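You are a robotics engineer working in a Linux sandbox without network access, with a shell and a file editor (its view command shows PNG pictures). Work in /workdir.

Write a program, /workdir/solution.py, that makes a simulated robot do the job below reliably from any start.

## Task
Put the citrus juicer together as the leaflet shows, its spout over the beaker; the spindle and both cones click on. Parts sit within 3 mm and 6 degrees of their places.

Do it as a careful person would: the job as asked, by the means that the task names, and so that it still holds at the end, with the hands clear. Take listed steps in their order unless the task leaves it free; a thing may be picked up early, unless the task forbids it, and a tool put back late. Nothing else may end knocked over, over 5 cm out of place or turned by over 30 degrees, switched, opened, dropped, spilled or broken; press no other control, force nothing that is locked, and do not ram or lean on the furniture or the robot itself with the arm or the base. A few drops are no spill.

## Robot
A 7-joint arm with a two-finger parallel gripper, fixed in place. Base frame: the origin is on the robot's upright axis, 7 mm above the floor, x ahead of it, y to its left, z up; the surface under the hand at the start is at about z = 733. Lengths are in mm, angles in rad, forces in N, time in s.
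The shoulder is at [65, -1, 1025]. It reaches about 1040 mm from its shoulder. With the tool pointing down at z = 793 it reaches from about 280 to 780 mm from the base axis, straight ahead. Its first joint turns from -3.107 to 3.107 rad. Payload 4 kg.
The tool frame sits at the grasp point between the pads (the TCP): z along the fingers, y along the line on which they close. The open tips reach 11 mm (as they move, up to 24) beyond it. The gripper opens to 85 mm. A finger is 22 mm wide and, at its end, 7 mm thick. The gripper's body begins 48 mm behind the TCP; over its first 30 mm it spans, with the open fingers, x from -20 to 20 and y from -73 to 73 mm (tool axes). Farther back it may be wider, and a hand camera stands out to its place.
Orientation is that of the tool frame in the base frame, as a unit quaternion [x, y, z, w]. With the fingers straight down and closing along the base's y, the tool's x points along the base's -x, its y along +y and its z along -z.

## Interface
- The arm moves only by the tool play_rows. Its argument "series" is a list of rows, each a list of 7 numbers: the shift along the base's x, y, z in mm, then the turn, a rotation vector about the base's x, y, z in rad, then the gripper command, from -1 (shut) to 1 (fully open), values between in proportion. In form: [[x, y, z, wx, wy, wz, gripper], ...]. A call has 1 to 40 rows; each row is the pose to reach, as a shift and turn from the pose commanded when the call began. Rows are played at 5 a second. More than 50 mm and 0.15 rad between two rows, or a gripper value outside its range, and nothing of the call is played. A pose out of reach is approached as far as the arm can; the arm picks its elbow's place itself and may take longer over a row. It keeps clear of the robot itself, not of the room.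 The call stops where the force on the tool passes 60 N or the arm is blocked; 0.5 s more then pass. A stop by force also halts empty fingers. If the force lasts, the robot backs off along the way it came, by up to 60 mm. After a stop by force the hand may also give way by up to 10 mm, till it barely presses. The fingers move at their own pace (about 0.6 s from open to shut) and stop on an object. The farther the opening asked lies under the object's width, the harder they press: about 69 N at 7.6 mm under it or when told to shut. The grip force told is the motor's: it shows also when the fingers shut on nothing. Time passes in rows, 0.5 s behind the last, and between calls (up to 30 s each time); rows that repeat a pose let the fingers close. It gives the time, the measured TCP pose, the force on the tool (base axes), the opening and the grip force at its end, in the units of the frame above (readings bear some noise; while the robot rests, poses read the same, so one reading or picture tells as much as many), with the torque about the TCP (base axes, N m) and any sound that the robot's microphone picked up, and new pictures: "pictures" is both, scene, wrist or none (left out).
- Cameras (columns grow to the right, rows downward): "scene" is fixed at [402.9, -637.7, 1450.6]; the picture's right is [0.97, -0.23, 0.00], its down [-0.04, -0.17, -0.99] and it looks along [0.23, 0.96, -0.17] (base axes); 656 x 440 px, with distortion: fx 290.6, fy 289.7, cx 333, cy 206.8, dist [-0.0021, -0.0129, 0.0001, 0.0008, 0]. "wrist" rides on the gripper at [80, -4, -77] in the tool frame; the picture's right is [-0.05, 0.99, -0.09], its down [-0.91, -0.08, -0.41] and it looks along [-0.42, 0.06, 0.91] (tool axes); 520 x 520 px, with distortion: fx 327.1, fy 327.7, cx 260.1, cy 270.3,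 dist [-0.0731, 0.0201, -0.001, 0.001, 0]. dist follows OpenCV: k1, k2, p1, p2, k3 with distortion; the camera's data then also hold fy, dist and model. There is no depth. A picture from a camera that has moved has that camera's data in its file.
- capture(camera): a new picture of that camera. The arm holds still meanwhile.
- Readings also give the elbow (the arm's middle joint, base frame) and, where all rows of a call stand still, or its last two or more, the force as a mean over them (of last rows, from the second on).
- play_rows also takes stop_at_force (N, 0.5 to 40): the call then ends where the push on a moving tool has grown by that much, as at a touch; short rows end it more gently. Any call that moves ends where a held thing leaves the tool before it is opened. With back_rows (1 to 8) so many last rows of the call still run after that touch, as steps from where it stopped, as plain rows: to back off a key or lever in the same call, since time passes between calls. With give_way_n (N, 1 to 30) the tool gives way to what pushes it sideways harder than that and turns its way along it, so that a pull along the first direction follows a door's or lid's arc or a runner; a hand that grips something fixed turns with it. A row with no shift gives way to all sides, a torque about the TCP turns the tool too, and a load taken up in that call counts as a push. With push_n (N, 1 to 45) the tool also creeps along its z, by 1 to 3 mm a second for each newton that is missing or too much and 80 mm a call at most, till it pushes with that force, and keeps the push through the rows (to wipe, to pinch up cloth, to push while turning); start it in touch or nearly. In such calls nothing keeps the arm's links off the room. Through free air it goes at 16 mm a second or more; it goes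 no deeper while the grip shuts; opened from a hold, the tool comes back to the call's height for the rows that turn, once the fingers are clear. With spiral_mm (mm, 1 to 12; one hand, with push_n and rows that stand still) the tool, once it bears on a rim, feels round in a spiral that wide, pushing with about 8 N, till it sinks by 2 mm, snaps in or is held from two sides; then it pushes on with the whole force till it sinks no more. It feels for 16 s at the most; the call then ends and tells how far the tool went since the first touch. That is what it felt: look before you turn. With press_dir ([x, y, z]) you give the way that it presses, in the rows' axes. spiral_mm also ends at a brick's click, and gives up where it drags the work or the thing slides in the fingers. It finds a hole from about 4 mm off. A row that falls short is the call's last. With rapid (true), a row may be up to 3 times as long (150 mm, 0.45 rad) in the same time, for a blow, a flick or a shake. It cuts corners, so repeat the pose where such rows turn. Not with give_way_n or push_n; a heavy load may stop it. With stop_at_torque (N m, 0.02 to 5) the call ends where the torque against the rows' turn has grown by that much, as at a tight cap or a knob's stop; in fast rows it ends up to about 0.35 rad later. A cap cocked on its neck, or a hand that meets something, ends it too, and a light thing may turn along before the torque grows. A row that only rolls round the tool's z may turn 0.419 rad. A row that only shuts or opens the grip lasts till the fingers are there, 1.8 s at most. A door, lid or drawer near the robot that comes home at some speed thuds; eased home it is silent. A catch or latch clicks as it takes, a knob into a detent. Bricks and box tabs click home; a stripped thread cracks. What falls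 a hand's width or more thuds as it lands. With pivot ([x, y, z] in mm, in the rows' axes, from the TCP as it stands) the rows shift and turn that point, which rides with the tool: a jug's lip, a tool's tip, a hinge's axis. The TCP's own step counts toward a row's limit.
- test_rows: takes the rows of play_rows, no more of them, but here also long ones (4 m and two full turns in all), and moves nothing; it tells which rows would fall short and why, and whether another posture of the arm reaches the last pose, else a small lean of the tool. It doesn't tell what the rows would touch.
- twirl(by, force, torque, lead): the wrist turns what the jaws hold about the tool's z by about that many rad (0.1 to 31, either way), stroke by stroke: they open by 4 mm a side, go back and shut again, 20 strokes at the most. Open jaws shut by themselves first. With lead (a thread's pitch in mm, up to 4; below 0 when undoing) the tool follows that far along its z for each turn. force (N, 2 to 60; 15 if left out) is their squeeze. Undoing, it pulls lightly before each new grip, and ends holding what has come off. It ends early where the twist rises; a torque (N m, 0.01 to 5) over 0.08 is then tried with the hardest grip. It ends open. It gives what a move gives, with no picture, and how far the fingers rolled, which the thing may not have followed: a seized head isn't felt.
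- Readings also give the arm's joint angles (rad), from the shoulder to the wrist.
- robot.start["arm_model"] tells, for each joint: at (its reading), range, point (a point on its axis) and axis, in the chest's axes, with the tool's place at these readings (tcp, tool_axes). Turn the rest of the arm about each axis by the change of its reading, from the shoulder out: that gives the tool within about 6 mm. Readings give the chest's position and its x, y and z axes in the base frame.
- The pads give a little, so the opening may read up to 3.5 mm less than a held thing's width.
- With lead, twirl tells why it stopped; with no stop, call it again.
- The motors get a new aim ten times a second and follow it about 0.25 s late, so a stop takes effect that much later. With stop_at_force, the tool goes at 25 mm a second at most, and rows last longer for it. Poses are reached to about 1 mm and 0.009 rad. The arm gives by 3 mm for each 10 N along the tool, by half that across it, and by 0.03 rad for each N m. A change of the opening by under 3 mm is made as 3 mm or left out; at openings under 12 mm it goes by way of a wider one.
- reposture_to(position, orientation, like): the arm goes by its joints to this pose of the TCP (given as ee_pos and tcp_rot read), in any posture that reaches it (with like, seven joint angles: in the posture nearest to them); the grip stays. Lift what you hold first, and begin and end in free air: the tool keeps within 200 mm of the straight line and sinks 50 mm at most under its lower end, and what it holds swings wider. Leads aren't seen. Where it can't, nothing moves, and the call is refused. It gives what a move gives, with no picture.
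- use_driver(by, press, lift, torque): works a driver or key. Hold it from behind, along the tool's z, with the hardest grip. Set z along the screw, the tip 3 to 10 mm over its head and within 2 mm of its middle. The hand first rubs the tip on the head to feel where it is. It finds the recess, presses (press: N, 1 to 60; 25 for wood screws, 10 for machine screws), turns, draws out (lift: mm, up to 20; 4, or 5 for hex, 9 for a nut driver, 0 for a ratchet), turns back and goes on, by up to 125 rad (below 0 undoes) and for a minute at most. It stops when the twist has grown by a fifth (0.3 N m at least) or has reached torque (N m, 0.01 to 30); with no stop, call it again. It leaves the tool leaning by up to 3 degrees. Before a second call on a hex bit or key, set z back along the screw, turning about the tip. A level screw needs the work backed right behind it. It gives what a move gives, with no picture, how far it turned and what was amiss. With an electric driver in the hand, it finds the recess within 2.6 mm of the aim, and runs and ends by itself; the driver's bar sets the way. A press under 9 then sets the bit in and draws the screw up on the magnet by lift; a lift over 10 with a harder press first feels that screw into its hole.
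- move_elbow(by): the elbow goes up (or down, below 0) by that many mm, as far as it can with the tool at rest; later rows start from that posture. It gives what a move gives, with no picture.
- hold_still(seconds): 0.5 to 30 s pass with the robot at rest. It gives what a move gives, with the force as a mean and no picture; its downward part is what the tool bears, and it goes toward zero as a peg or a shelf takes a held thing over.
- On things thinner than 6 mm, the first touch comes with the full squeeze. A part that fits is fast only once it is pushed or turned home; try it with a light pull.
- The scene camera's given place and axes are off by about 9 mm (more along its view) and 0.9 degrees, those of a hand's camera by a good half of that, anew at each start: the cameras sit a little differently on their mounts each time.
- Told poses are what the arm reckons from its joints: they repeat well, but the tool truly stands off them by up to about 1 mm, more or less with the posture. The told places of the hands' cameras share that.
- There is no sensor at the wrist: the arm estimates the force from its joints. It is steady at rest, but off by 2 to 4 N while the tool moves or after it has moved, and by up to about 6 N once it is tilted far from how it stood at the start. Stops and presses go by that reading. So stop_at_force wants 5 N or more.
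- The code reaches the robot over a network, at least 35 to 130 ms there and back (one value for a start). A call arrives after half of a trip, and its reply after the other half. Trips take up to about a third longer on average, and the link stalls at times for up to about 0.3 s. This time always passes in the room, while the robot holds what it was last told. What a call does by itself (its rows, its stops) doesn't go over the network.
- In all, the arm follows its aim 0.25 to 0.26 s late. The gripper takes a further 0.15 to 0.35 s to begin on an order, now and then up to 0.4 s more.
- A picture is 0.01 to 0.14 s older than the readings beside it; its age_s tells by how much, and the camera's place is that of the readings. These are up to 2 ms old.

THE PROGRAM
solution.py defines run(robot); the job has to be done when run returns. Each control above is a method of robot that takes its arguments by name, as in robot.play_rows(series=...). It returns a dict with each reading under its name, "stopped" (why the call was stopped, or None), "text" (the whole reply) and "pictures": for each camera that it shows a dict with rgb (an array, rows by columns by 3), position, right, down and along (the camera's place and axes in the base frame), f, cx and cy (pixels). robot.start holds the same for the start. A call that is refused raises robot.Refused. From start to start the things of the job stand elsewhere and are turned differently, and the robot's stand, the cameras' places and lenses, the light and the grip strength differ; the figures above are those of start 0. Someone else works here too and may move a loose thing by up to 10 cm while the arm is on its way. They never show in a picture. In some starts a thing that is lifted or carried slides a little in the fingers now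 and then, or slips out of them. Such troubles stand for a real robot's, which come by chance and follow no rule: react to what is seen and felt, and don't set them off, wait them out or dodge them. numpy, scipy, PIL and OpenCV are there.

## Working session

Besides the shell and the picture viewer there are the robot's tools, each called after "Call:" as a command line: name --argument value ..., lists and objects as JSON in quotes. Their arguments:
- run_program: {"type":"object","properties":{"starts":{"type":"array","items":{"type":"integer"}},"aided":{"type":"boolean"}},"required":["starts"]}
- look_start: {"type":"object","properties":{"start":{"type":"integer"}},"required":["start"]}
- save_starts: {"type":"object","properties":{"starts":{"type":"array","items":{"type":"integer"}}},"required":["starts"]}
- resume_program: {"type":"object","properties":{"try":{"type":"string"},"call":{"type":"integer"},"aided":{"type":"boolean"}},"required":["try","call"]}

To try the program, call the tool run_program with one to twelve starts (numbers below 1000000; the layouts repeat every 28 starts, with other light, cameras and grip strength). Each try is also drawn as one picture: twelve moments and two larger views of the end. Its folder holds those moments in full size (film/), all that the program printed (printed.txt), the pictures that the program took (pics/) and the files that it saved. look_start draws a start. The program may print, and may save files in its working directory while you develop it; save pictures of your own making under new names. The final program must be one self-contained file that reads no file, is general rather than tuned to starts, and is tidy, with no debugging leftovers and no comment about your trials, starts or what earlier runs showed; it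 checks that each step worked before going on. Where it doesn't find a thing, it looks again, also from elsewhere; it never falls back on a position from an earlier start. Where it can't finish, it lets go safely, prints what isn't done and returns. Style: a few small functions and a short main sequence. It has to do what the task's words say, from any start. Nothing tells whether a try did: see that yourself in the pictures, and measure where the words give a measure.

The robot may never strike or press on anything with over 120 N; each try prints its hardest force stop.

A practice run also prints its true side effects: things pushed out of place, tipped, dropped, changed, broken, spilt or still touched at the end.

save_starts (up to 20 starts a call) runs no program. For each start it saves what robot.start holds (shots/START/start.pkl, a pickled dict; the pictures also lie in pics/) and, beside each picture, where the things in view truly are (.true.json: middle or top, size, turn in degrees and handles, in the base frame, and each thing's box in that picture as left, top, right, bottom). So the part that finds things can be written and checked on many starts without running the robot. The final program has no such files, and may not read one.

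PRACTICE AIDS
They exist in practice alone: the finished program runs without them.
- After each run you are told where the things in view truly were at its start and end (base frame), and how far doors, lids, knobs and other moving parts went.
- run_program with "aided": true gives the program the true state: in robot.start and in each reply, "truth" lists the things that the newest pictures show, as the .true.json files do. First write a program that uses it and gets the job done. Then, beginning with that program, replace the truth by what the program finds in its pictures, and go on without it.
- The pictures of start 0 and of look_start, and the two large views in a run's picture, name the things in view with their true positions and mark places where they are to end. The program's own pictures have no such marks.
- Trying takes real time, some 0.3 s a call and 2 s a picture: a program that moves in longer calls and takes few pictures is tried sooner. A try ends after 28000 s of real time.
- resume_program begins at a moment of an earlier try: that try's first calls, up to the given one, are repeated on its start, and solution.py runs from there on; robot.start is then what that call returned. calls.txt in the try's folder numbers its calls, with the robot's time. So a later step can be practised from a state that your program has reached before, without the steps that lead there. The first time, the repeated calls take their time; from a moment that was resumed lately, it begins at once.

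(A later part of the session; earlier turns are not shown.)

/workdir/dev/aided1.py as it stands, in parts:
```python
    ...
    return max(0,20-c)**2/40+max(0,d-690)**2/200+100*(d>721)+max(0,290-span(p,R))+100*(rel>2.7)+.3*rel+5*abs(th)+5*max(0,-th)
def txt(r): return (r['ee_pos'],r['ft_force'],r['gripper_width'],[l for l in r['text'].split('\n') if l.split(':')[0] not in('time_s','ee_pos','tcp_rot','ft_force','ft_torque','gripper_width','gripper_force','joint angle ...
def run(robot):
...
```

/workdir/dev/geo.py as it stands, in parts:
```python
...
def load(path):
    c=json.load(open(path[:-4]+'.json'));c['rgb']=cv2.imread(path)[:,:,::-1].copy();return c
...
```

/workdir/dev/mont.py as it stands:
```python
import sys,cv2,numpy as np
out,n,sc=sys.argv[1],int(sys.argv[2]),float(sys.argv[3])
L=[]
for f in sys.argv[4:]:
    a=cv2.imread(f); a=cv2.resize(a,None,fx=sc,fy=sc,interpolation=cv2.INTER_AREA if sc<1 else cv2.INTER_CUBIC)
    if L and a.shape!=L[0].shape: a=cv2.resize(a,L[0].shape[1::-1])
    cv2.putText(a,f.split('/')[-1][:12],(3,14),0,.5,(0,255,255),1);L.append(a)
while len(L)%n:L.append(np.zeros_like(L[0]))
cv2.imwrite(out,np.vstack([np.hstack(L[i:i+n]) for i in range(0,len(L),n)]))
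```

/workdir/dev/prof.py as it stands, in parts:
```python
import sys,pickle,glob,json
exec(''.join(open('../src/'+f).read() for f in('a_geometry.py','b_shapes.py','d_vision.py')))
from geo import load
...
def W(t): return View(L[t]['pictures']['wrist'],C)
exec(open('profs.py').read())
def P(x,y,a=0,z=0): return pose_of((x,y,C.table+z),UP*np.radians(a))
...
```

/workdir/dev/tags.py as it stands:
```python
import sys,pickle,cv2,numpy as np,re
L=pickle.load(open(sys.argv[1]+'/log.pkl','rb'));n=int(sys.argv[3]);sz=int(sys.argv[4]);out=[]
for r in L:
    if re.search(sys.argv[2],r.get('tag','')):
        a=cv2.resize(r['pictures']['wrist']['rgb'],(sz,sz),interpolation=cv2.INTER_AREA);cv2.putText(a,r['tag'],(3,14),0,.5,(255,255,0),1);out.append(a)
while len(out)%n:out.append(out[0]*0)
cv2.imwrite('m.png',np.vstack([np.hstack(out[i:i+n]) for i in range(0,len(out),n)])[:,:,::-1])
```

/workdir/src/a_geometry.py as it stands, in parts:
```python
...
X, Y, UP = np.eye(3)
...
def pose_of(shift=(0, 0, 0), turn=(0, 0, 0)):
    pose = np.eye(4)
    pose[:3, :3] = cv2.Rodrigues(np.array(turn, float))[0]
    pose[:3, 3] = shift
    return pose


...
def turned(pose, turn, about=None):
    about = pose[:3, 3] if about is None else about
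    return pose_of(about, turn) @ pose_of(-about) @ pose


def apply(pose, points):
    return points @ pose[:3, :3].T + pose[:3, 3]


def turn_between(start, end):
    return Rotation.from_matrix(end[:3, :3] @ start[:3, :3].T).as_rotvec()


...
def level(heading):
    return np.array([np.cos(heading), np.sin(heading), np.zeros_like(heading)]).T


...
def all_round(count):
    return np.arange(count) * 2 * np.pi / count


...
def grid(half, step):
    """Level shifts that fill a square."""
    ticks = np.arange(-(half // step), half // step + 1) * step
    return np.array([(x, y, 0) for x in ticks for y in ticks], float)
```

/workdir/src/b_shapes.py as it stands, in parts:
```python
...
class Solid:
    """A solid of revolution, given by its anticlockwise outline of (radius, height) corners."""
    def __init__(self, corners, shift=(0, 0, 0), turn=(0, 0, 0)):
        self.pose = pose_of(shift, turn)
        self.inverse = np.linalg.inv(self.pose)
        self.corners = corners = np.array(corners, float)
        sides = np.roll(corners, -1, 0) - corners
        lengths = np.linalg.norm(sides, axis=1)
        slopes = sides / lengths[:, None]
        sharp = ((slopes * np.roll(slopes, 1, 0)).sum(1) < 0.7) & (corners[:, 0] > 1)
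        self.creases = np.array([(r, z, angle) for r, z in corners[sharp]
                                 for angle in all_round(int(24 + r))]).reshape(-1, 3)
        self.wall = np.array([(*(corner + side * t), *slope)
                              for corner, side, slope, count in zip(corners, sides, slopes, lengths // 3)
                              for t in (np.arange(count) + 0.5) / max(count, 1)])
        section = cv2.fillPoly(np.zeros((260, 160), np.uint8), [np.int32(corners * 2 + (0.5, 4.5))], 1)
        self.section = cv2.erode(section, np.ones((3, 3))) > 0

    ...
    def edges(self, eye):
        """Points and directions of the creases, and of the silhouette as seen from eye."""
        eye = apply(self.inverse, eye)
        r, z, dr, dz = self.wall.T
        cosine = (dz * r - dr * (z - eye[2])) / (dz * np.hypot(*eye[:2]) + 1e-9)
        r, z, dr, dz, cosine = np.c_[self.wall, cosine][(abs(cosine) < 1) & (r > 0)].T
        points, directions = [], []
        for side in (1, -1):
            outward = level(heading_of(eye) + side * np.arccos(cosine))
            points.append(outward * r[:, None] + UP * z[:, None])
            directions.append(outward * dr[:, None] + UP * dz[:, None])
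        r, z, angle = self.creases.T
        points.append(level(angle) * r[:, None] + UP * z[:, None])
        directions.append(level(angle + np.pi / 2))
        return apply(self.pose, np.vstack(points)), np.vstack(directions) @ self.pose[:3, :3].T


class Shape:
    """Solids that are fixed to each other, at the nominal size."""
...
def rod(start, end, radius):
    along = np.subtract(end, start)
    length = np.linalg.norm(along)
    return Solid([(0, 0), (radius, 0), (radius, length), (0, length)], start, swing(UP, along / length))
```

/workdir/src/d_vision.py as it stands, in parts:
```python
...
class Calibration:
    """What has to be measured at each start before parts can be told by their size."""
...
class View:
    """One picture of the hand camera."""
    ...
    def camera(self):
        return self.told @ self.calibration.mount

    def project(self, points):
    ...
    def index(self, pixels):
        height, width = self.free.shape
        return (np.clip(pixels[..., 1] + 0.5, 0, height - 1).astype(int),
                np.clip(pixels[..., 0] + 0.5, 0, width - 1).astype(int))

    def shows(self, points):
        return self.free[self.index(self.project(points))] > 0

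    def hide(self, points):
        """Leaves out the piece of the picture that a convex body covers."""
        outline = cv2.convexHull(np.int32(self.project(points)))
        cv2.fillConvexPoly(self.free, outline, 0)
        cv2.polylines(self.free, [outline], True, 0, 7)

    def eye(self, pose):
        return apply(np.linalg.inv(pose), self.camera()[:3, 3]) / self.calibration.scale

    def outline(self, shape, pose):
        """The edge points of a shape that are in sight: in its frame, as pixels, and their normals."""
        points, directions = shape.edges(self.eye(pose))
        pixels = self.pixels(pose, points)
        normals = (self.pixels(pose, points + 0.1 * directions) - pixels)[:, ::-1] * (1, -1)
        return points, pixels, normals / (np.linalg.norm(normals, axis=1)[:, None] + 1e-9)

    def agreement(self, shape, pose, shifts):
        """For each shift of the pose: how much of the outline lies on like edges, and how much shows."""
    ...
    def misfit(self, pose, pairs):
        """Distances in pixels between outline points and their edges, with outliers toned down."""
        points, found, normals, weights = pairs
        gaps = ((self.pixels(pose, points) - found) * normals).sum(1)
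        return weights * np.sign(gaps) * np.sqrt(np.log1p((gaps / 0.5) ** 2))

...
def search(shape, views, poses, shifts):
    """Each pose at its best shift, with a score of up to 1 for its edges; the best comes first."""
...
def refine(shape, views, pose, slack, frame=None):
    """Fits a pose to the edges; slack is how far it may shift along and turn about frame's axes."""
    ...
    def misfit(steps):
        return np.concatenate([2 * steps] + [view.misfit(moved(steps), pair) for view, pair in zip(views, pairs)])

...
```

View /workdir/dev/m.png

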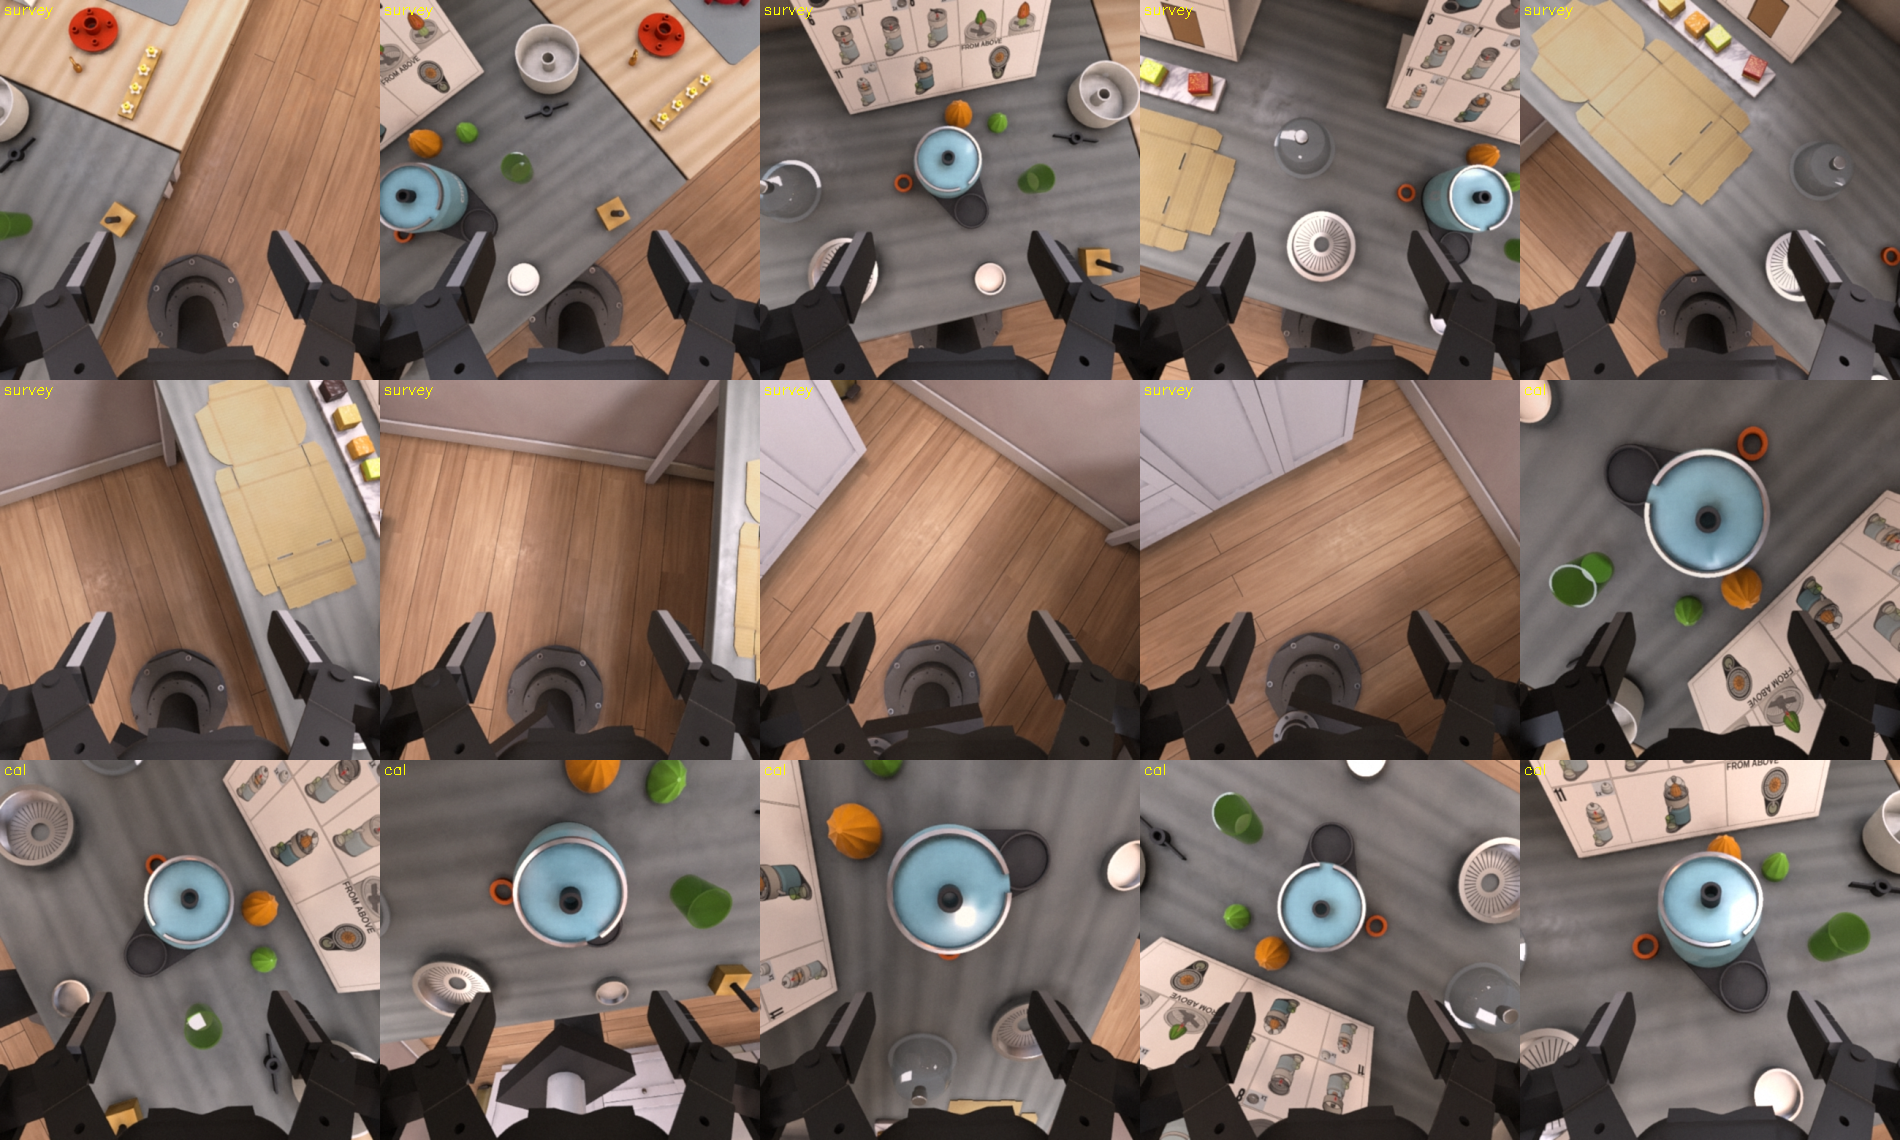

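```bash
cd /workdir/dev && cat leaf.py | head -30; python -c "
import pickle,numpy as np,cv2
T=pickle.load(open('T.pkl','rb'))
print(type(T),list(T)[:5]); k=list(T)[0]
import collections
print(collections.Counter(n for s in T for n in T[s]))
for s in list(T)[:40]:
    print(s,[(n,T[s][n]['centre'],T[s][n]['size'],T[s][n]['yaw']) for n in T[s] if 'leaf' in n])
"
```

```text
import pickle,numpy as np,cv2,json
from scipy.optimize import minimize
T=pickle.load(open('dev/T.pkl','rb'))
def proj(c,P):
    R=np.array([c['right'],c['down'],c['along']]);q=(P-np.array(c['position']))@R.T
    x=q[...,0]/q[...,2];y=q[...,1]/q[...,2];r=x*x+y*y;k=c['dist']
    d=1+k[0]*r+k[1]*r*r
    return np.stack([c['f']*(x*d+2*k[2]*x*y+k[3]*(r+2*x*x))+c['cx'],c['fy']*(y*d+k[2]*(r+2*y*y)+2*k[3]*x*y)+c['cy']],-1)
def warp(c,img,x,y,yaw,z,n=60,lean=0.52,dz=0):
    u,v=np.meshgrid(np.linspace(-230,230,int(n*1.4)),np.linspace(320,-20,n))
    ex=np.array([np.cos(yaw),np.sin(yaw),0]);ey=np.array([-np.sin(yaw),np.cos(yaw),0])
    P=np.array([x,y,z+dz])+u[...,None]*ex+(v[...,None]*np.sin(lean)-96)*ey+v[...,None]*np.cos(lean)*np.array([0,0,1])
    return cv2.remap(img,proj(c,P).astype(np.float32),None,cv2.INTER_CUBIC)
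d=pickle.load(open('shots/2/start.pkl','rb'));c=d['pictures']['scene']
g=lambda im:cv2.GaussianBlur(im.astype(np.float32).min(2),(0,0),1.5)
ref=warp(c,g(c['rgb']),648,589,np.radians(-39),741,30);ref=(ref-ref.mean())/ref.std()
out=[]
for s in T:
    if s>31: continue
    c=pickle.load(open(f'shots/{s}/start.pkl','rb'))['pictures']['scene'];G=g(c['rgb'])
    b=T[s]['juicer base'];z=b['foot_top_z'][0]
    def f(p):
        w=warp(c,G,p[0],p[1],p[2]/200,z,30,dz=p[3] if len(p)>3 else 0);return -((w-w.mean())/(w.std()+1)*ref).mean()
    cand=[]
    for yaw in np.arange(-3.2,1.6,.2):
        for a in range(-120,121,40):
            for dd in range(160,400,40):
                p=[b['centre'][0]+a*np.cos(yaw)-dd*np.sin(yaw),b['centre'][1]+a*np.sin(yaw)+dd*np.cos(yaw),yaw*200];cand.append((f(p),p))
    cand.sort()
    rs=[minimize(f,p,method='Nelder-Mead',options=dict(initial_simplex=np.vstack([p,p+20*np.eye(3)]),xatol=1,fatol=1e-3)) for _,p in cand[:12]]
<class 'dict'> [0, 1, 2, 3, 4]
Counter({'juicer base': 36, 'drip dish': 36, 'juice beaker': 36, 'seal ring': 36, 'spouted juice bowl': 36, 'pulp strainer': 36, 'pulp paddle': 36, 'dust cover': 36, 'drive spindle': 36, 'small lime cone': 36, 'large orange cone': 36, 'spindle block': 20, 'feeding flower': 6, 'pizza box inner wall': 5, 'pizza box wall top': 4, 'pizza box front wall': 4, 'hanging eye nut': 4, 'pizza box right front ear': 3, 'pizza box left front ear': 2, 'juicer leaflet': 2, 'flower block': 2, 'cherry bar': 1})
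0 []
1 []
2 [('juicer leaflet', [648.0, 589.0, 874.0], [420.0, 193.0, 265.0], -39.0)]
3 []
4 [('juicer leaflet', [806.0, -350.0, 878.0], [420.0, 193.0, 265.0], -90.0)]
5 []
6 []
7 []
8 []
9 []
10 []
11 []
12 []
13 []
14 []
15 []
16 []
17 []
18 []
19 []
20 []
21 []
22 []
23 []
24 []
25 []
26 []
27 []
28 []
29 []
30 []
31 []
56 []
57 []
84 []
85 []
```

```bash
cd /workdir && sed -n 30,60p dev/leaf.py; time python dev/leaf.py | cut -c1-330
```

```text
    rs=[minimize(f,p,method='Nelder-Mead',options=dict(initial_simplex=np.vstack([p,p+20*np.eye(3)]),xatol=1,fatol=1e-3)) for _,p in cand[:12]]
    r=min(rs,key=lambda r:r.fun);p=r.x
    print(s,p[:2].round(),round(np.degrees(p[2]/200)),round(r.fun,2),end=' | ')
    T[s]['leaf']=(p[0],p[1],p[2]/200,r.fun)
    w=warp(c,c['rgb'],p[0],p[1],p[2]/200,z,200);cv2.putText(w,str(s),(240,30),0,.8,(255,0,0),2);out.append(w)
pickle.dump(T,open('dev/T2.pkl','wb'))
out=out[:30]
cv2.imwrite('dev/m.png',np.vstack([np.hstack(out[i:i+5]) for i in range(0,30,5)])[:,:,::-1])
0 [502. 799.] -3 -0.81 | 1 [730. 370.] -155 -0.25 | 2 [648. 589.] -39 -0.97 | 3 [171. 423.] 133 -0.43 | 4 [ 816. -429.] -91 -0.83 | 5 [685. 610.] -29 -0.87 | 6 [372. 802.] -36 -0.35 | 7 [672. 608.] -52 -0.81 | 8 [ 786. -223.] -89 -0.86 | 9 [621. 660.] -54 -0.87 | 10 [ 753. -174.] -90 -0.86 | 11 [872. 347.] -98 -0.75 | 12 [526. 7
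real	0m8.658s
user	0m8.768s
sys	0m0.046s
```

```bash
cd /workdir/dev && python -c "
import pickle,numpy as np,cv2
T=pickle.load(open('T2.pkl','rb'))
im=np.full((900,1400,3),255,np.uint8)
cv2.rectangle(im,(700-210,200-96),(700+210,200+96),(0,0,0),2)
for s in T:
    if 'leaf' not in T[s] or T[s]['leaf'][3]>-.7: continue
    x,y,a,f=T[s]['leaf'];ex=np.array([np.cos(a),np.sin(a)]);ey=np.array([-np.sin(a),np.cos(a)])
    for n,t in list(T[s].items())+[('robot',{'centre':[60,0],'size':[20]})]:
        if n=='leaf' or any(k in n for k in('pizza','flower','nut','leaflet','cherry')): continue
        d=np.array(t['centre'][:2])-(x,y)
        cv2.circle(im,(int(700+d@ex),int(200-d@ey)),int(t['size'][0]/2),(255,0,0) if 'base' in n else (0,0,255) if n=='robot' else (0,128,0),-1 if n=='robot' else 1)
    d=np.array([60,0])-(x,y);print(s,round(d@ex),round(d@ey),end=' | ')
cv2.imwrite('m.png',im)
"
```

```text
0 -405 -818 | 2 -87 -828 | 4 -413 -765 | 5 -255 -835 | 7 106 -856 | 8 -233 -723 | 9 204 -841 | 10 -179 -692 | 11 452 -759 | 14 -181 -902 | 18 -227 -815 | 19 131 -932 | 21 -463 -783 | 24 152 -930 | 26 223 -892 | 27 242 -828 | 29 -301 -879 | 30 -120 -833 | 
```

View /workdir/dev/m.png

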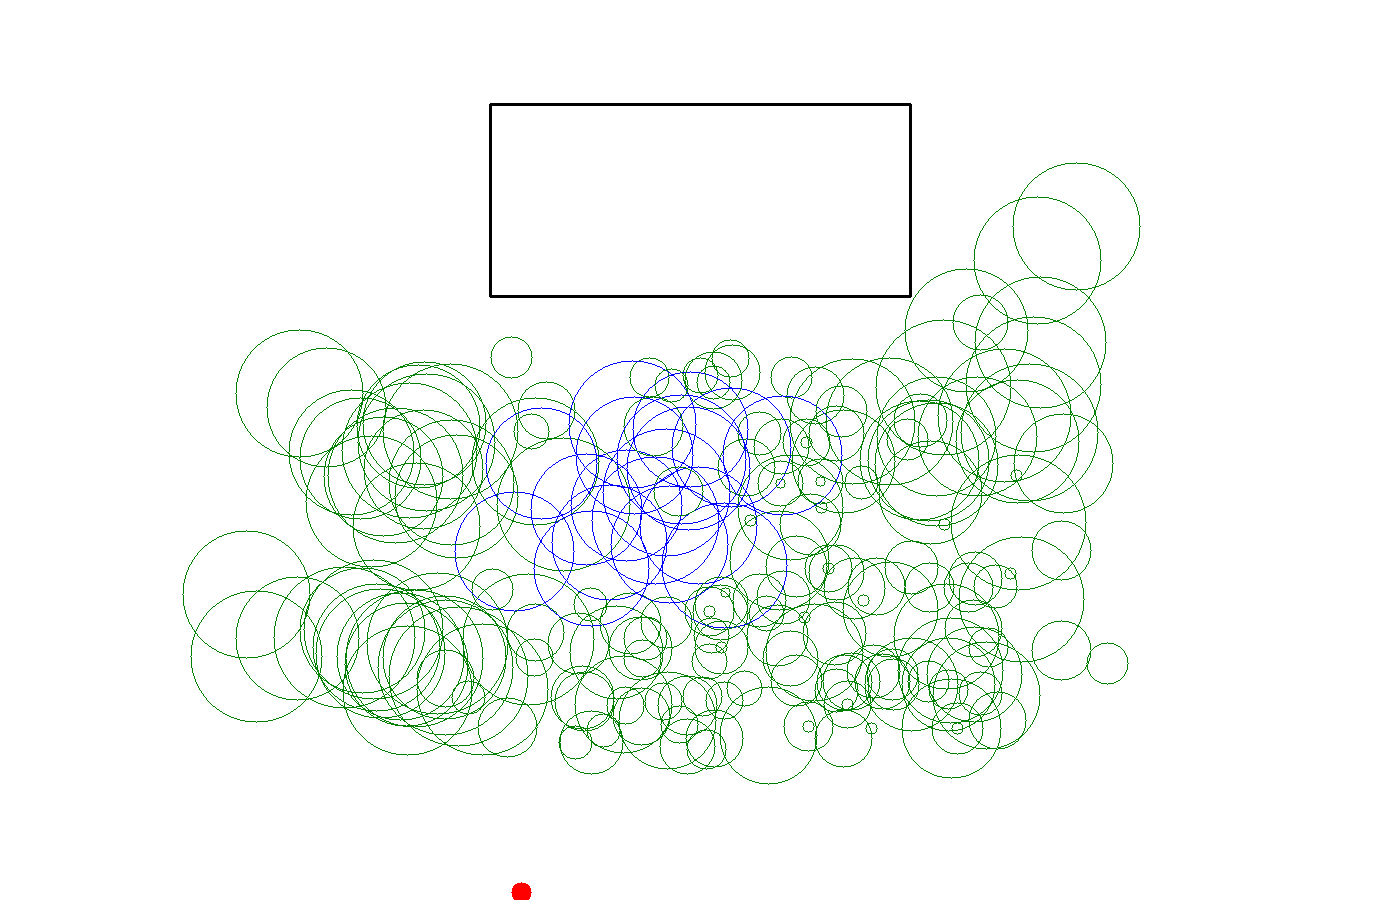

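```bash
cd /workdir/dev && python tags.py ../runs/008_start4 'near|grip|hover|entry' 8 240 && cp m.png m2.png && python mont.py m.png 4 0.9 ../runs/005_start4/pics/0{03,10,16,23,30,36,42,48,54,60,63,69}_wrist.png; ls ../runs/005_start4/pics | grep png
```

```text
000_scene.png
000_wrist.png
003_wrist.png
006_wrist.png
010_wrist.png
012_wrist.png
016_wrist.png
018_wrist.png
023_wrist.png
025_wrist.png
030_wrist.png
032_wrist.png
036_wrist.png
038_wrist.png
042_wrist.png
044_wrist.png
048_wrist.png
050_wrist.png
054_wrist.png
057_wrist.png
060_wrist.png
063_wrist.png
067_wrist.png
069_wrist.png
```

View /workdir/dev/m2.png

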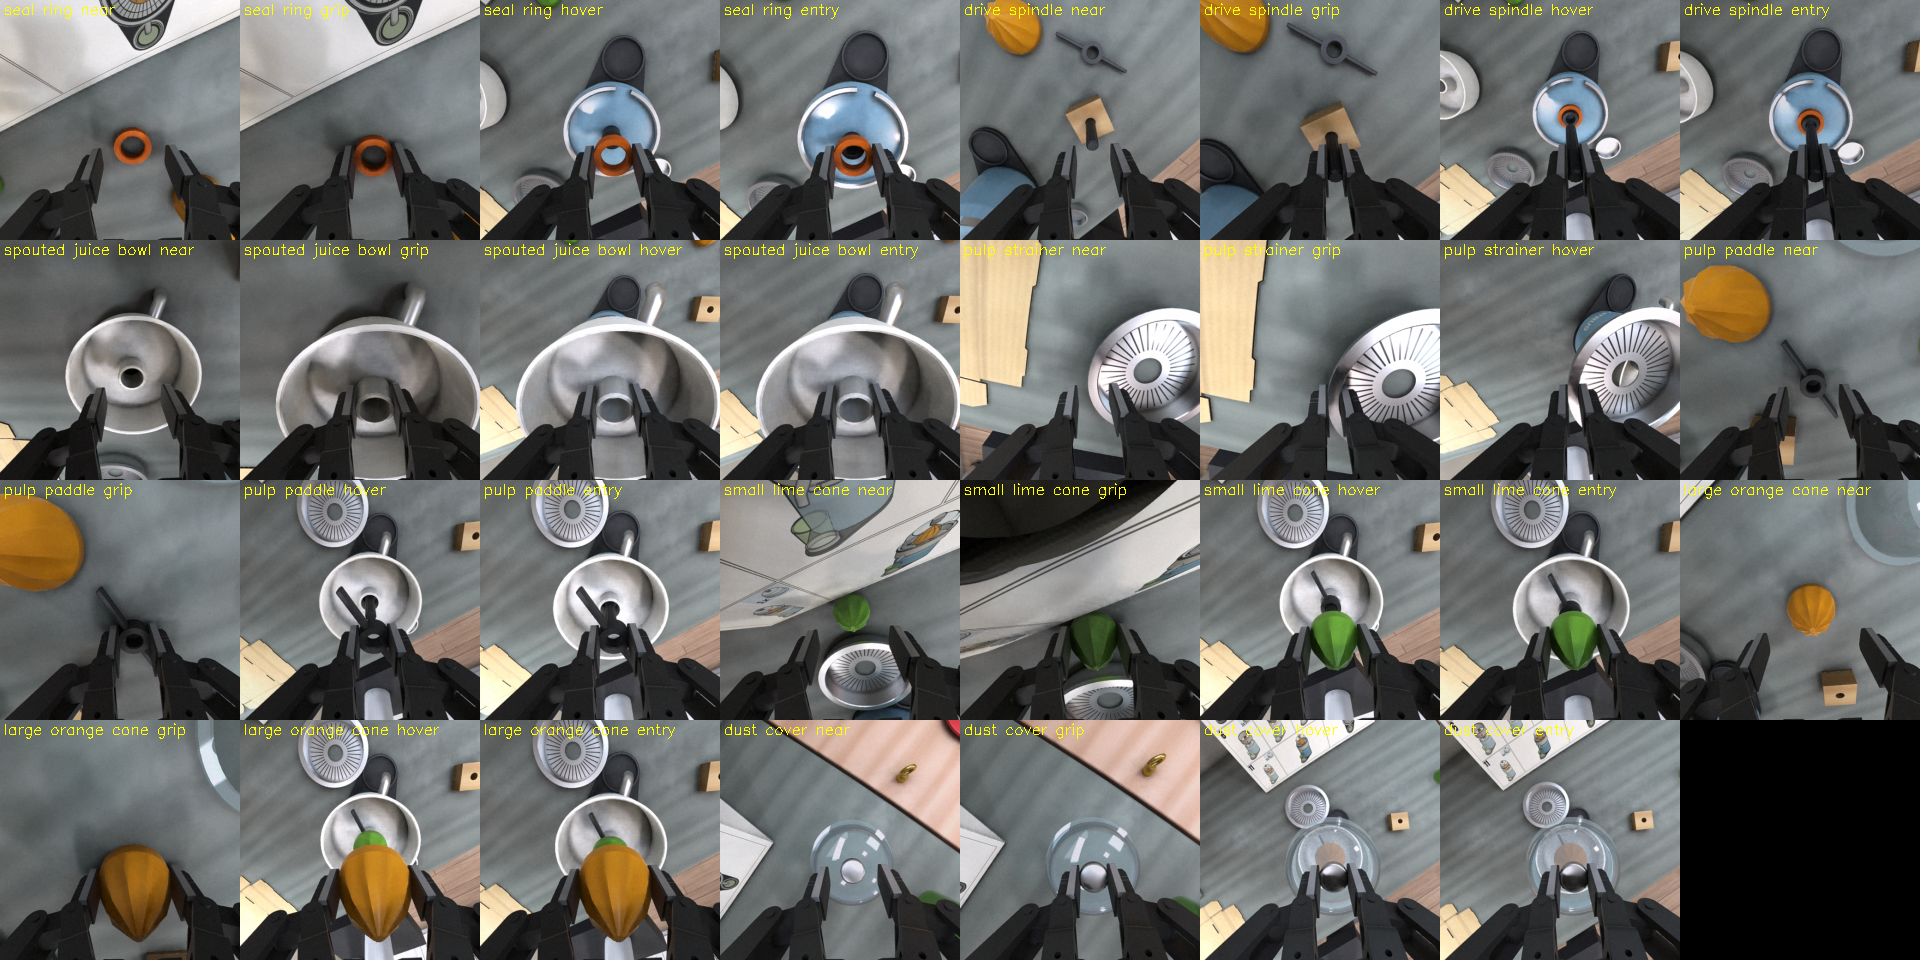

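```bash
cd /workdir && python - <<'E'
s=open('src/b_shapes.py').read()
a=s.index('        sharp = ');b=s.index('        self.wall =')
s=s[:a]+'''        self.rings = np.array([(*corner, angle, *before, *after)
                               for corner, before, after in zip(corners, np.roll(slopes, 1, 0), slopes)
                               for angle in all_round(int(24 + corner[0])) if corner[0] > 1]).reshape(-1, 7)
'''+s[b:]
s=s.replace('''        r, z, angle = self.creases.T
''','''        r, z, angle = self.rings.T[:3]
        sight = np.c_[z - eye[2], level(angle) @ eye - r]
        before, after = self.rings[:, 3:5], self.rings[:, 5:]
        edge = ((before * after).sum(1) < 0.7) | ((before * sight).sum(1) * (after * sight).sum(1) < 0)
        r, z, angle = self.rings[edge, :3].T
''')
open('src/b_shapes.py','w').write(s)
E
cat > dev/profs.py <<'E'
base=Shape(Solid([(0,0),(60,0),(60,7),(58,7),(58,75),(55.5,98),(55.5,106),(51,106),(51,98),(11,98),(11,116),(7.2,116),(7.2,98),(0,98)]),
 Solid([(0,0),(37,0),(37,7),(34.5,7),(34.5,12),(31,12),(31,7),(0,7)],(98,0,0)))
body=Shape(base.solids[0])
dish=Shape(Solid([(0,0),(30,0),(30,16),(27,16),(27,4),(0,4)]))
beaker=Shape(Solid([(0,0),(25,0),(27,66),(25,66),(23,4),(0,4)]))
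ring=Shape(Solid([(12,0),(18,0),(18,10),(12,10)]))
spindle=Shape(Solid([(0,0),(6,0),(6,82),(0,82)]))
strainer=Shape(Solid([(15.5,0),(60,0),(60,23),(66,23),(66,26),(57,26),(57,3),(15.5,3)]))
bowl=Shape(Solid([(12,10),(46,10),(46,0),(50,0),(50,10),(64,10),(64,58),(61,58),(61,14),(14.5,14),(14.5,42),(12,42)]),rod((64,0,20),(90,0,16),5.5))
lime=Shape(Solid([(0,0),(21,0),(21,8),(18,20),(13,31),(6.5,39),(2,42),(0,42)]))
orange=Shape(Solid([(0,0),(29,0),(29,15),(25,30),(18,43),(9,52),(2.5,56),(0,56)]))
cover=Shape(Solid([(0,0),(56,0),(56,6),(64,6),(64,9),(56,9),(55,45),(48,56),(32,65),(12,69),(12,86),(0,86)]))
paddle=Shape(Solid([(7,0),(13,0),(13,14),(7,14)]),*[rod((14*a,y,12),(50*a,y,12),.01) for a in(1,-1) for y in(2,-2)])
SH={'juicer base':base,'drip dish':dish,'juice beaker':beaker,'seal ring':ring,'drive spindle':spindle,'spouted juice bowl':bowl,'pulp strainer':strainer,'pulp paddle':paddle,'small lime cone':lime,'large orange cone':orange,'dust cover':cover}
E
cat > dev/cal.py <<'E'
import sys,pickle,time
exec(''.join(open('../src/'+f).read() for f in('a_geometry.py','b_shapes.py','d_vision.py')))
exec(open('profs.py').read())
def tool_of(r):
    T=np.eye(4);T[:3,:3]=Rotation.from_quat(r['tcp_rot']).as_matrix();T[:3,3]=r['ee_pos'];return T
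def tip(w): return np.sqrt(57**2-(w/2-5)**2)-32.5
def slab(*secs): return np.array([(sx*x,y,z) for x,ys,z in secs for sx in(1,-1) for y in ys],float)
def jaw(w):
    h,e=w/2,tip(w)
    return [slab((11,(h,h+7),e),(11,(h,h+15),e-12),(11,(h,h+17),e-40)),slab((19,(h,h+28),e-38),(20,(h-8,h+32),e-55),(20,(0,70),-85))]
def mk(r,C):
    v=View(r['pictures']['wrist'],C);T=tool_of(r)
    for b in jaw(r['gripper_width']):
        for s in(1,-1): v.hide(apply(T,b*(1,s,1)))
    v.hide(apply(T,slab((30,(-40,40),-55),(38,(-40,40),-85))))
    return v
def true_pose(t,S):
    a=np.radians(t['yaw']-90*('paddle' not in t['name']));c=np.array([*t['centre'][:2],t['foot_top_z'][0]])
    return pose_of(c-level(a)*S*(37.5 if 'base' in t['name'] else 15 if 'bowl' in t['name'] else 0),UP*a)
def spot_base(views,C):
    shifts=grid(800,10);r=np.hypot(*shifts.T[:2]);pts=shifts[(r>300)&(r<850)]+UP*(C.table+100)
    blue=np.zeros(len(pts));n=np.zeros(len(pts))
    ringp=level(all_round(12))*35
    for v in views:
        w=v.index(v.project(pts[:,None]+ringp));c=np.log(v.image[w]+8);f=v.free[w]
        blue+=(np.clip(np.minimum(c[...,2],c[...,1]+.1)-c[...,0],0,.5)*f).sum(1);n+=f.sum(1)
    blue/=np.maximum(n,18);out=[]
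    for k in range(4):
        p=pts[blue.argmax()];b=blue.max();blue[np.linalg.norm(pts-p,axis=1)<90]=0
        v=min(views,key=lambda v:np.linalg.norm(v.project(p)-(260,200)))
        sh=np.vstack([grid(24,1.5)+UP*z for z in range(-40,41,8)])
        s,q=search(body,[v],[pose_of(p-UP*100)],sh)[0];out.append((round(s,2),round(b,2),p-UP*100))
    return out
def calibrate(views,C,pose):
    pairs=[]
    for v in views:
        toward=v.camera()[:3,3]-pose[:3,3]-UP*100
        sh=np.vstack([grid(24,1.5)+toward*z for z in np.arange(-.16,.161,.02)])
        f=search(body,[v],[pose],sh)
        pairs.append(v.pairs(body,refine(body,[v],f[0][1],np.array([5,5,10,.01,.01,0])),1.5))
    x=np.r_[np.zeros(6),pose[:3,3],1,0]
    def setx(x):
        C.mount=pose_of(x[:3]*3,x[3:6]*.006);C.table,C.scale=x[8:10];return pose_of(x[6:9],UP*x[10])
    def res(x):
        p=setx(x);return np.concatenate([x[:6]]+[v.misfit(p,q) for v,q in zip(views,pairs)])
    x=least_squares(res,x,x_scale='jac',max_nfev=60).x;p=setx(x)
    tray=Shape(Solid(base.solids[1].corners));A=all_round(180)
    sc=[sum(v.agreement(base,turned(p,UP*a),np.zeros((1,3)))[0][0] for v in views) for a in A]
    x[10]=A[np.argmax(sc)]
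    for reach in(2,1.5,1,1):
        p=setx(x);pairs=[v.pairs(base,p,reach) for v in views]
        x=least_squares(res,x,x_scale='jac',max_nfev=30).x
    return setx(x),x
def data(s):
    L=pickle.load(open(f'../runs/009_start{s}/log.pkl','rb'));T={}
    for r in L: T.update({t['name']:t for t in r['truth']})
    S=(T['juicer base']['size'][1]+T['pulp strainer']['size'][0]+T['spouted juice bowl']['size'][1]+T['dust cover']['size'][0]+T['juicer base']['size'][0]+T['pulp paddle']['size'][0])/(195+132+158+128+120+100)
    return L,T,S
if __name__=='__main__':
  out={}
  for s in range(100,108):
    L,T,S=data(s);t0=time.time();C=Calibration(np.eye(4));V=[mk(r,C) for r in L[1:]];tp=true_pose(T['juicer base'],S)
    c=spot_base(V[:9],C);print(s,[(a,b,(p-tp[:3,3])[:2].round().tolist()) for a,b,p in c],round(time.time()-t0,1))
    p=pose_of(max(c,key=lambda e:e[0]+e[1])[2])
    vs=[v for v in V if v.shows(apply(p,body.hull)).mean()>.8]
    q,x=calibrate(vs,C,p);print('   ',len(vs),(q-tp)[:3,3].round(1),round(np.degrees(turn_between(tp,q)[2]),1),round(C.scale/S,4),(x[:6]*(3,3,3,6,6,6)).round(1),round(time.time()-t0,1))
    out[s]=(C.mount,C.scale,C.table,q,x)
  pickle.dump(out,open('cal.pkl','wb'))
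E
cd dev && python cal.py | sed 's/np.float64//g'
```

```text
100 [((0.89), (0.3), [-1.0, 3.0]), ((0.18), (0.04), [-91.0, -37.0]), ((0.13), (0.03), [69.0, 73.0]), ((0.11), (0.03), [-21.0, 93.0])] 1.2
    9 [-0.7 -0.4 -1.9] -0.1 1.0102 [ 0.7  4.8 -6.7 -0.4  2.4 -1.3] 21.0
101 [((0.84), (0.3), [13.0, 7.0]), ((0.04), (0.14), [13.0, -83.0]), ((0.05), (0.13), [-77.0, 17.0]), ((0.28), (0.08), [343.0, -43.0])] 1.2
    8 [-1.  -0.5 -1.1] -0.3 1.0058 [-3.6 -2.6 -0.2  1.1  2.5  1. ] 18.5
102 [((0.84), (0.19), [2.0, 13.0]), ((0.13), (0.06), [62.0, -57.0]), ((0.08), (0.04), [-58.0, -57.0]), ((0.07), (0.03), [-88.0, 33.0])] 1.0
    9 [ 0.6 -0.1 -1.3] 0.4 1.0067 [-2.3 -0.3 -3.7  5.8  2.   1.2] 20.6
103 [((0.86), (0.24), [5.0, 9.0]), ((0.13), (0.11), [-45.0, -81.0]), ((0.15), (0.08), [-85.0, 29.0]), ((0.09), (0.01), [-145.0, -681.0])] 1.0
    7 [ 0.7 -0.1 -1.2] -0.4 1.0021 [ 0.9 -0.6  6.2  4.4 -1.8 -5.5] 16.0
104 [((0.84), (0.22), [-3.0, 1.0]), ((0.07), (0.03), [7.0, -89.0]), ((0.16), (0.02), [-13.0, 221.0]), ((0.18), (0.02), [87.0, -19.0])] 1.0
    9 [ 0.7 -0.5 -2.4] -8.5 1.0122 [-2.  -8.3  3.9 -2.7  3.7  4.1] 19.9
105 [((0.83), (0.38), [-4.0, 1.0]), ((0.11), (0.2), [36.0, -89.0]), ((0.06), (0.14), [-54.0, -79.0]), ((0.35), (0.11), [-174.0, 11.0])] 1.0
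    7 [-0.1 -0.5 -1.2] 0.5 1.0053 [-1.7 -2.  -4.1  2.8 -2.5 -2.8] 15.7
106 [((0.8), (0.35), [-1.0, -7.0]), ((0.14), (0.13), [-91.0, -7.0]), ((0.16), (0.12), [-11.0, -97.0]), ((0.19), (0.12), [-111.0, -727.0])] 1.0
    7 [-0.1  0.2 -0.5] 0.8 0.9999 [-1.   2.5  4.   1.2 -5.5 -2. ] 15.7
107 [((0.87), (0.3), [-7.0, 12.0]), ((0.15), (0.16), [43.0, -68.0]), ((0.22), (0.13), [293.0, -8.0]), ((0.1), (0.12), [-47.0, -78.0])] 1.0
    8 [ 0.5 -0.  -1. ] -0.4 1.0042 [-0.3  0.9  5.1 -0.9  7.9 11.4] 17.6
```

```bash
cd /workdir/dev && cat > ov3.py <<'E'
from cal import *
def draw(v,sh,pose,sz=380,skip=1):
    _,a,_=v.outline(sh,pose);m=(a.min(0)+a.max(0))/2;k=sz/2/(np.ptp(a,axis=0).max()/2+10)
    rgb=v.picture['rgb'].copy();rgb[v.free==0,2]+=40
    im=cv2.warpAffine(rgb,np.array([[k,0,sz/2-k*m[0]],[0,k,sz/2-k*m[1]]]),(sz,sz),flags=cv2.INTER_CUBIC);im=((im/255)**.6*255).astype(np.uint8)
    for p in (a[::skip]-m)*k+sz/2: cv2.circle(im,tuple(np.round(p).astype(int)),1,(255,0,0),-1)
    return im
if __name__=='__main__':
  K=pickle.load(open('cal.pkl','rb'));out=[]
  for s in(104,100):
    L,T,S=data(s);C=Calibration(*K[s][:3])
    for r in (L[11],L[13],L[15]): out.append(draw(mk(r,C),base,K[s][3],620,2))
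  cv2.imwrite('m.png',np.vstack([np.hstack(out[i:i+3]) for i in range(0,6,3)])[:,:,::-1])
E
python ov3.py; python -c "
import cv2,numpy as np,pickle
L={r['tag']:r for r in pickle.load(open('../runs/007_start4/log.pkl','rb'))}
a=[cv2.imread('../runs/005_start4/pics/%03d_wrist.png'%i) for i in (3,6,69)]+[L[t]['pictures']['wrist']['rgb'][:,:,::-1] for t in ('drip dish hover','drip dish entry','drip dish placed')]
a=[cv2.resize(((i/255)**.55*255).astype(np.uint8),(640,640),interpolation=cv2.INTER_CUBIC) for i in a]
cv2.imwrite('m2.png',np.vstack([np.hstack(a[:3]),np.hstack(a[3:])]))"
```

```text
(no output)
```

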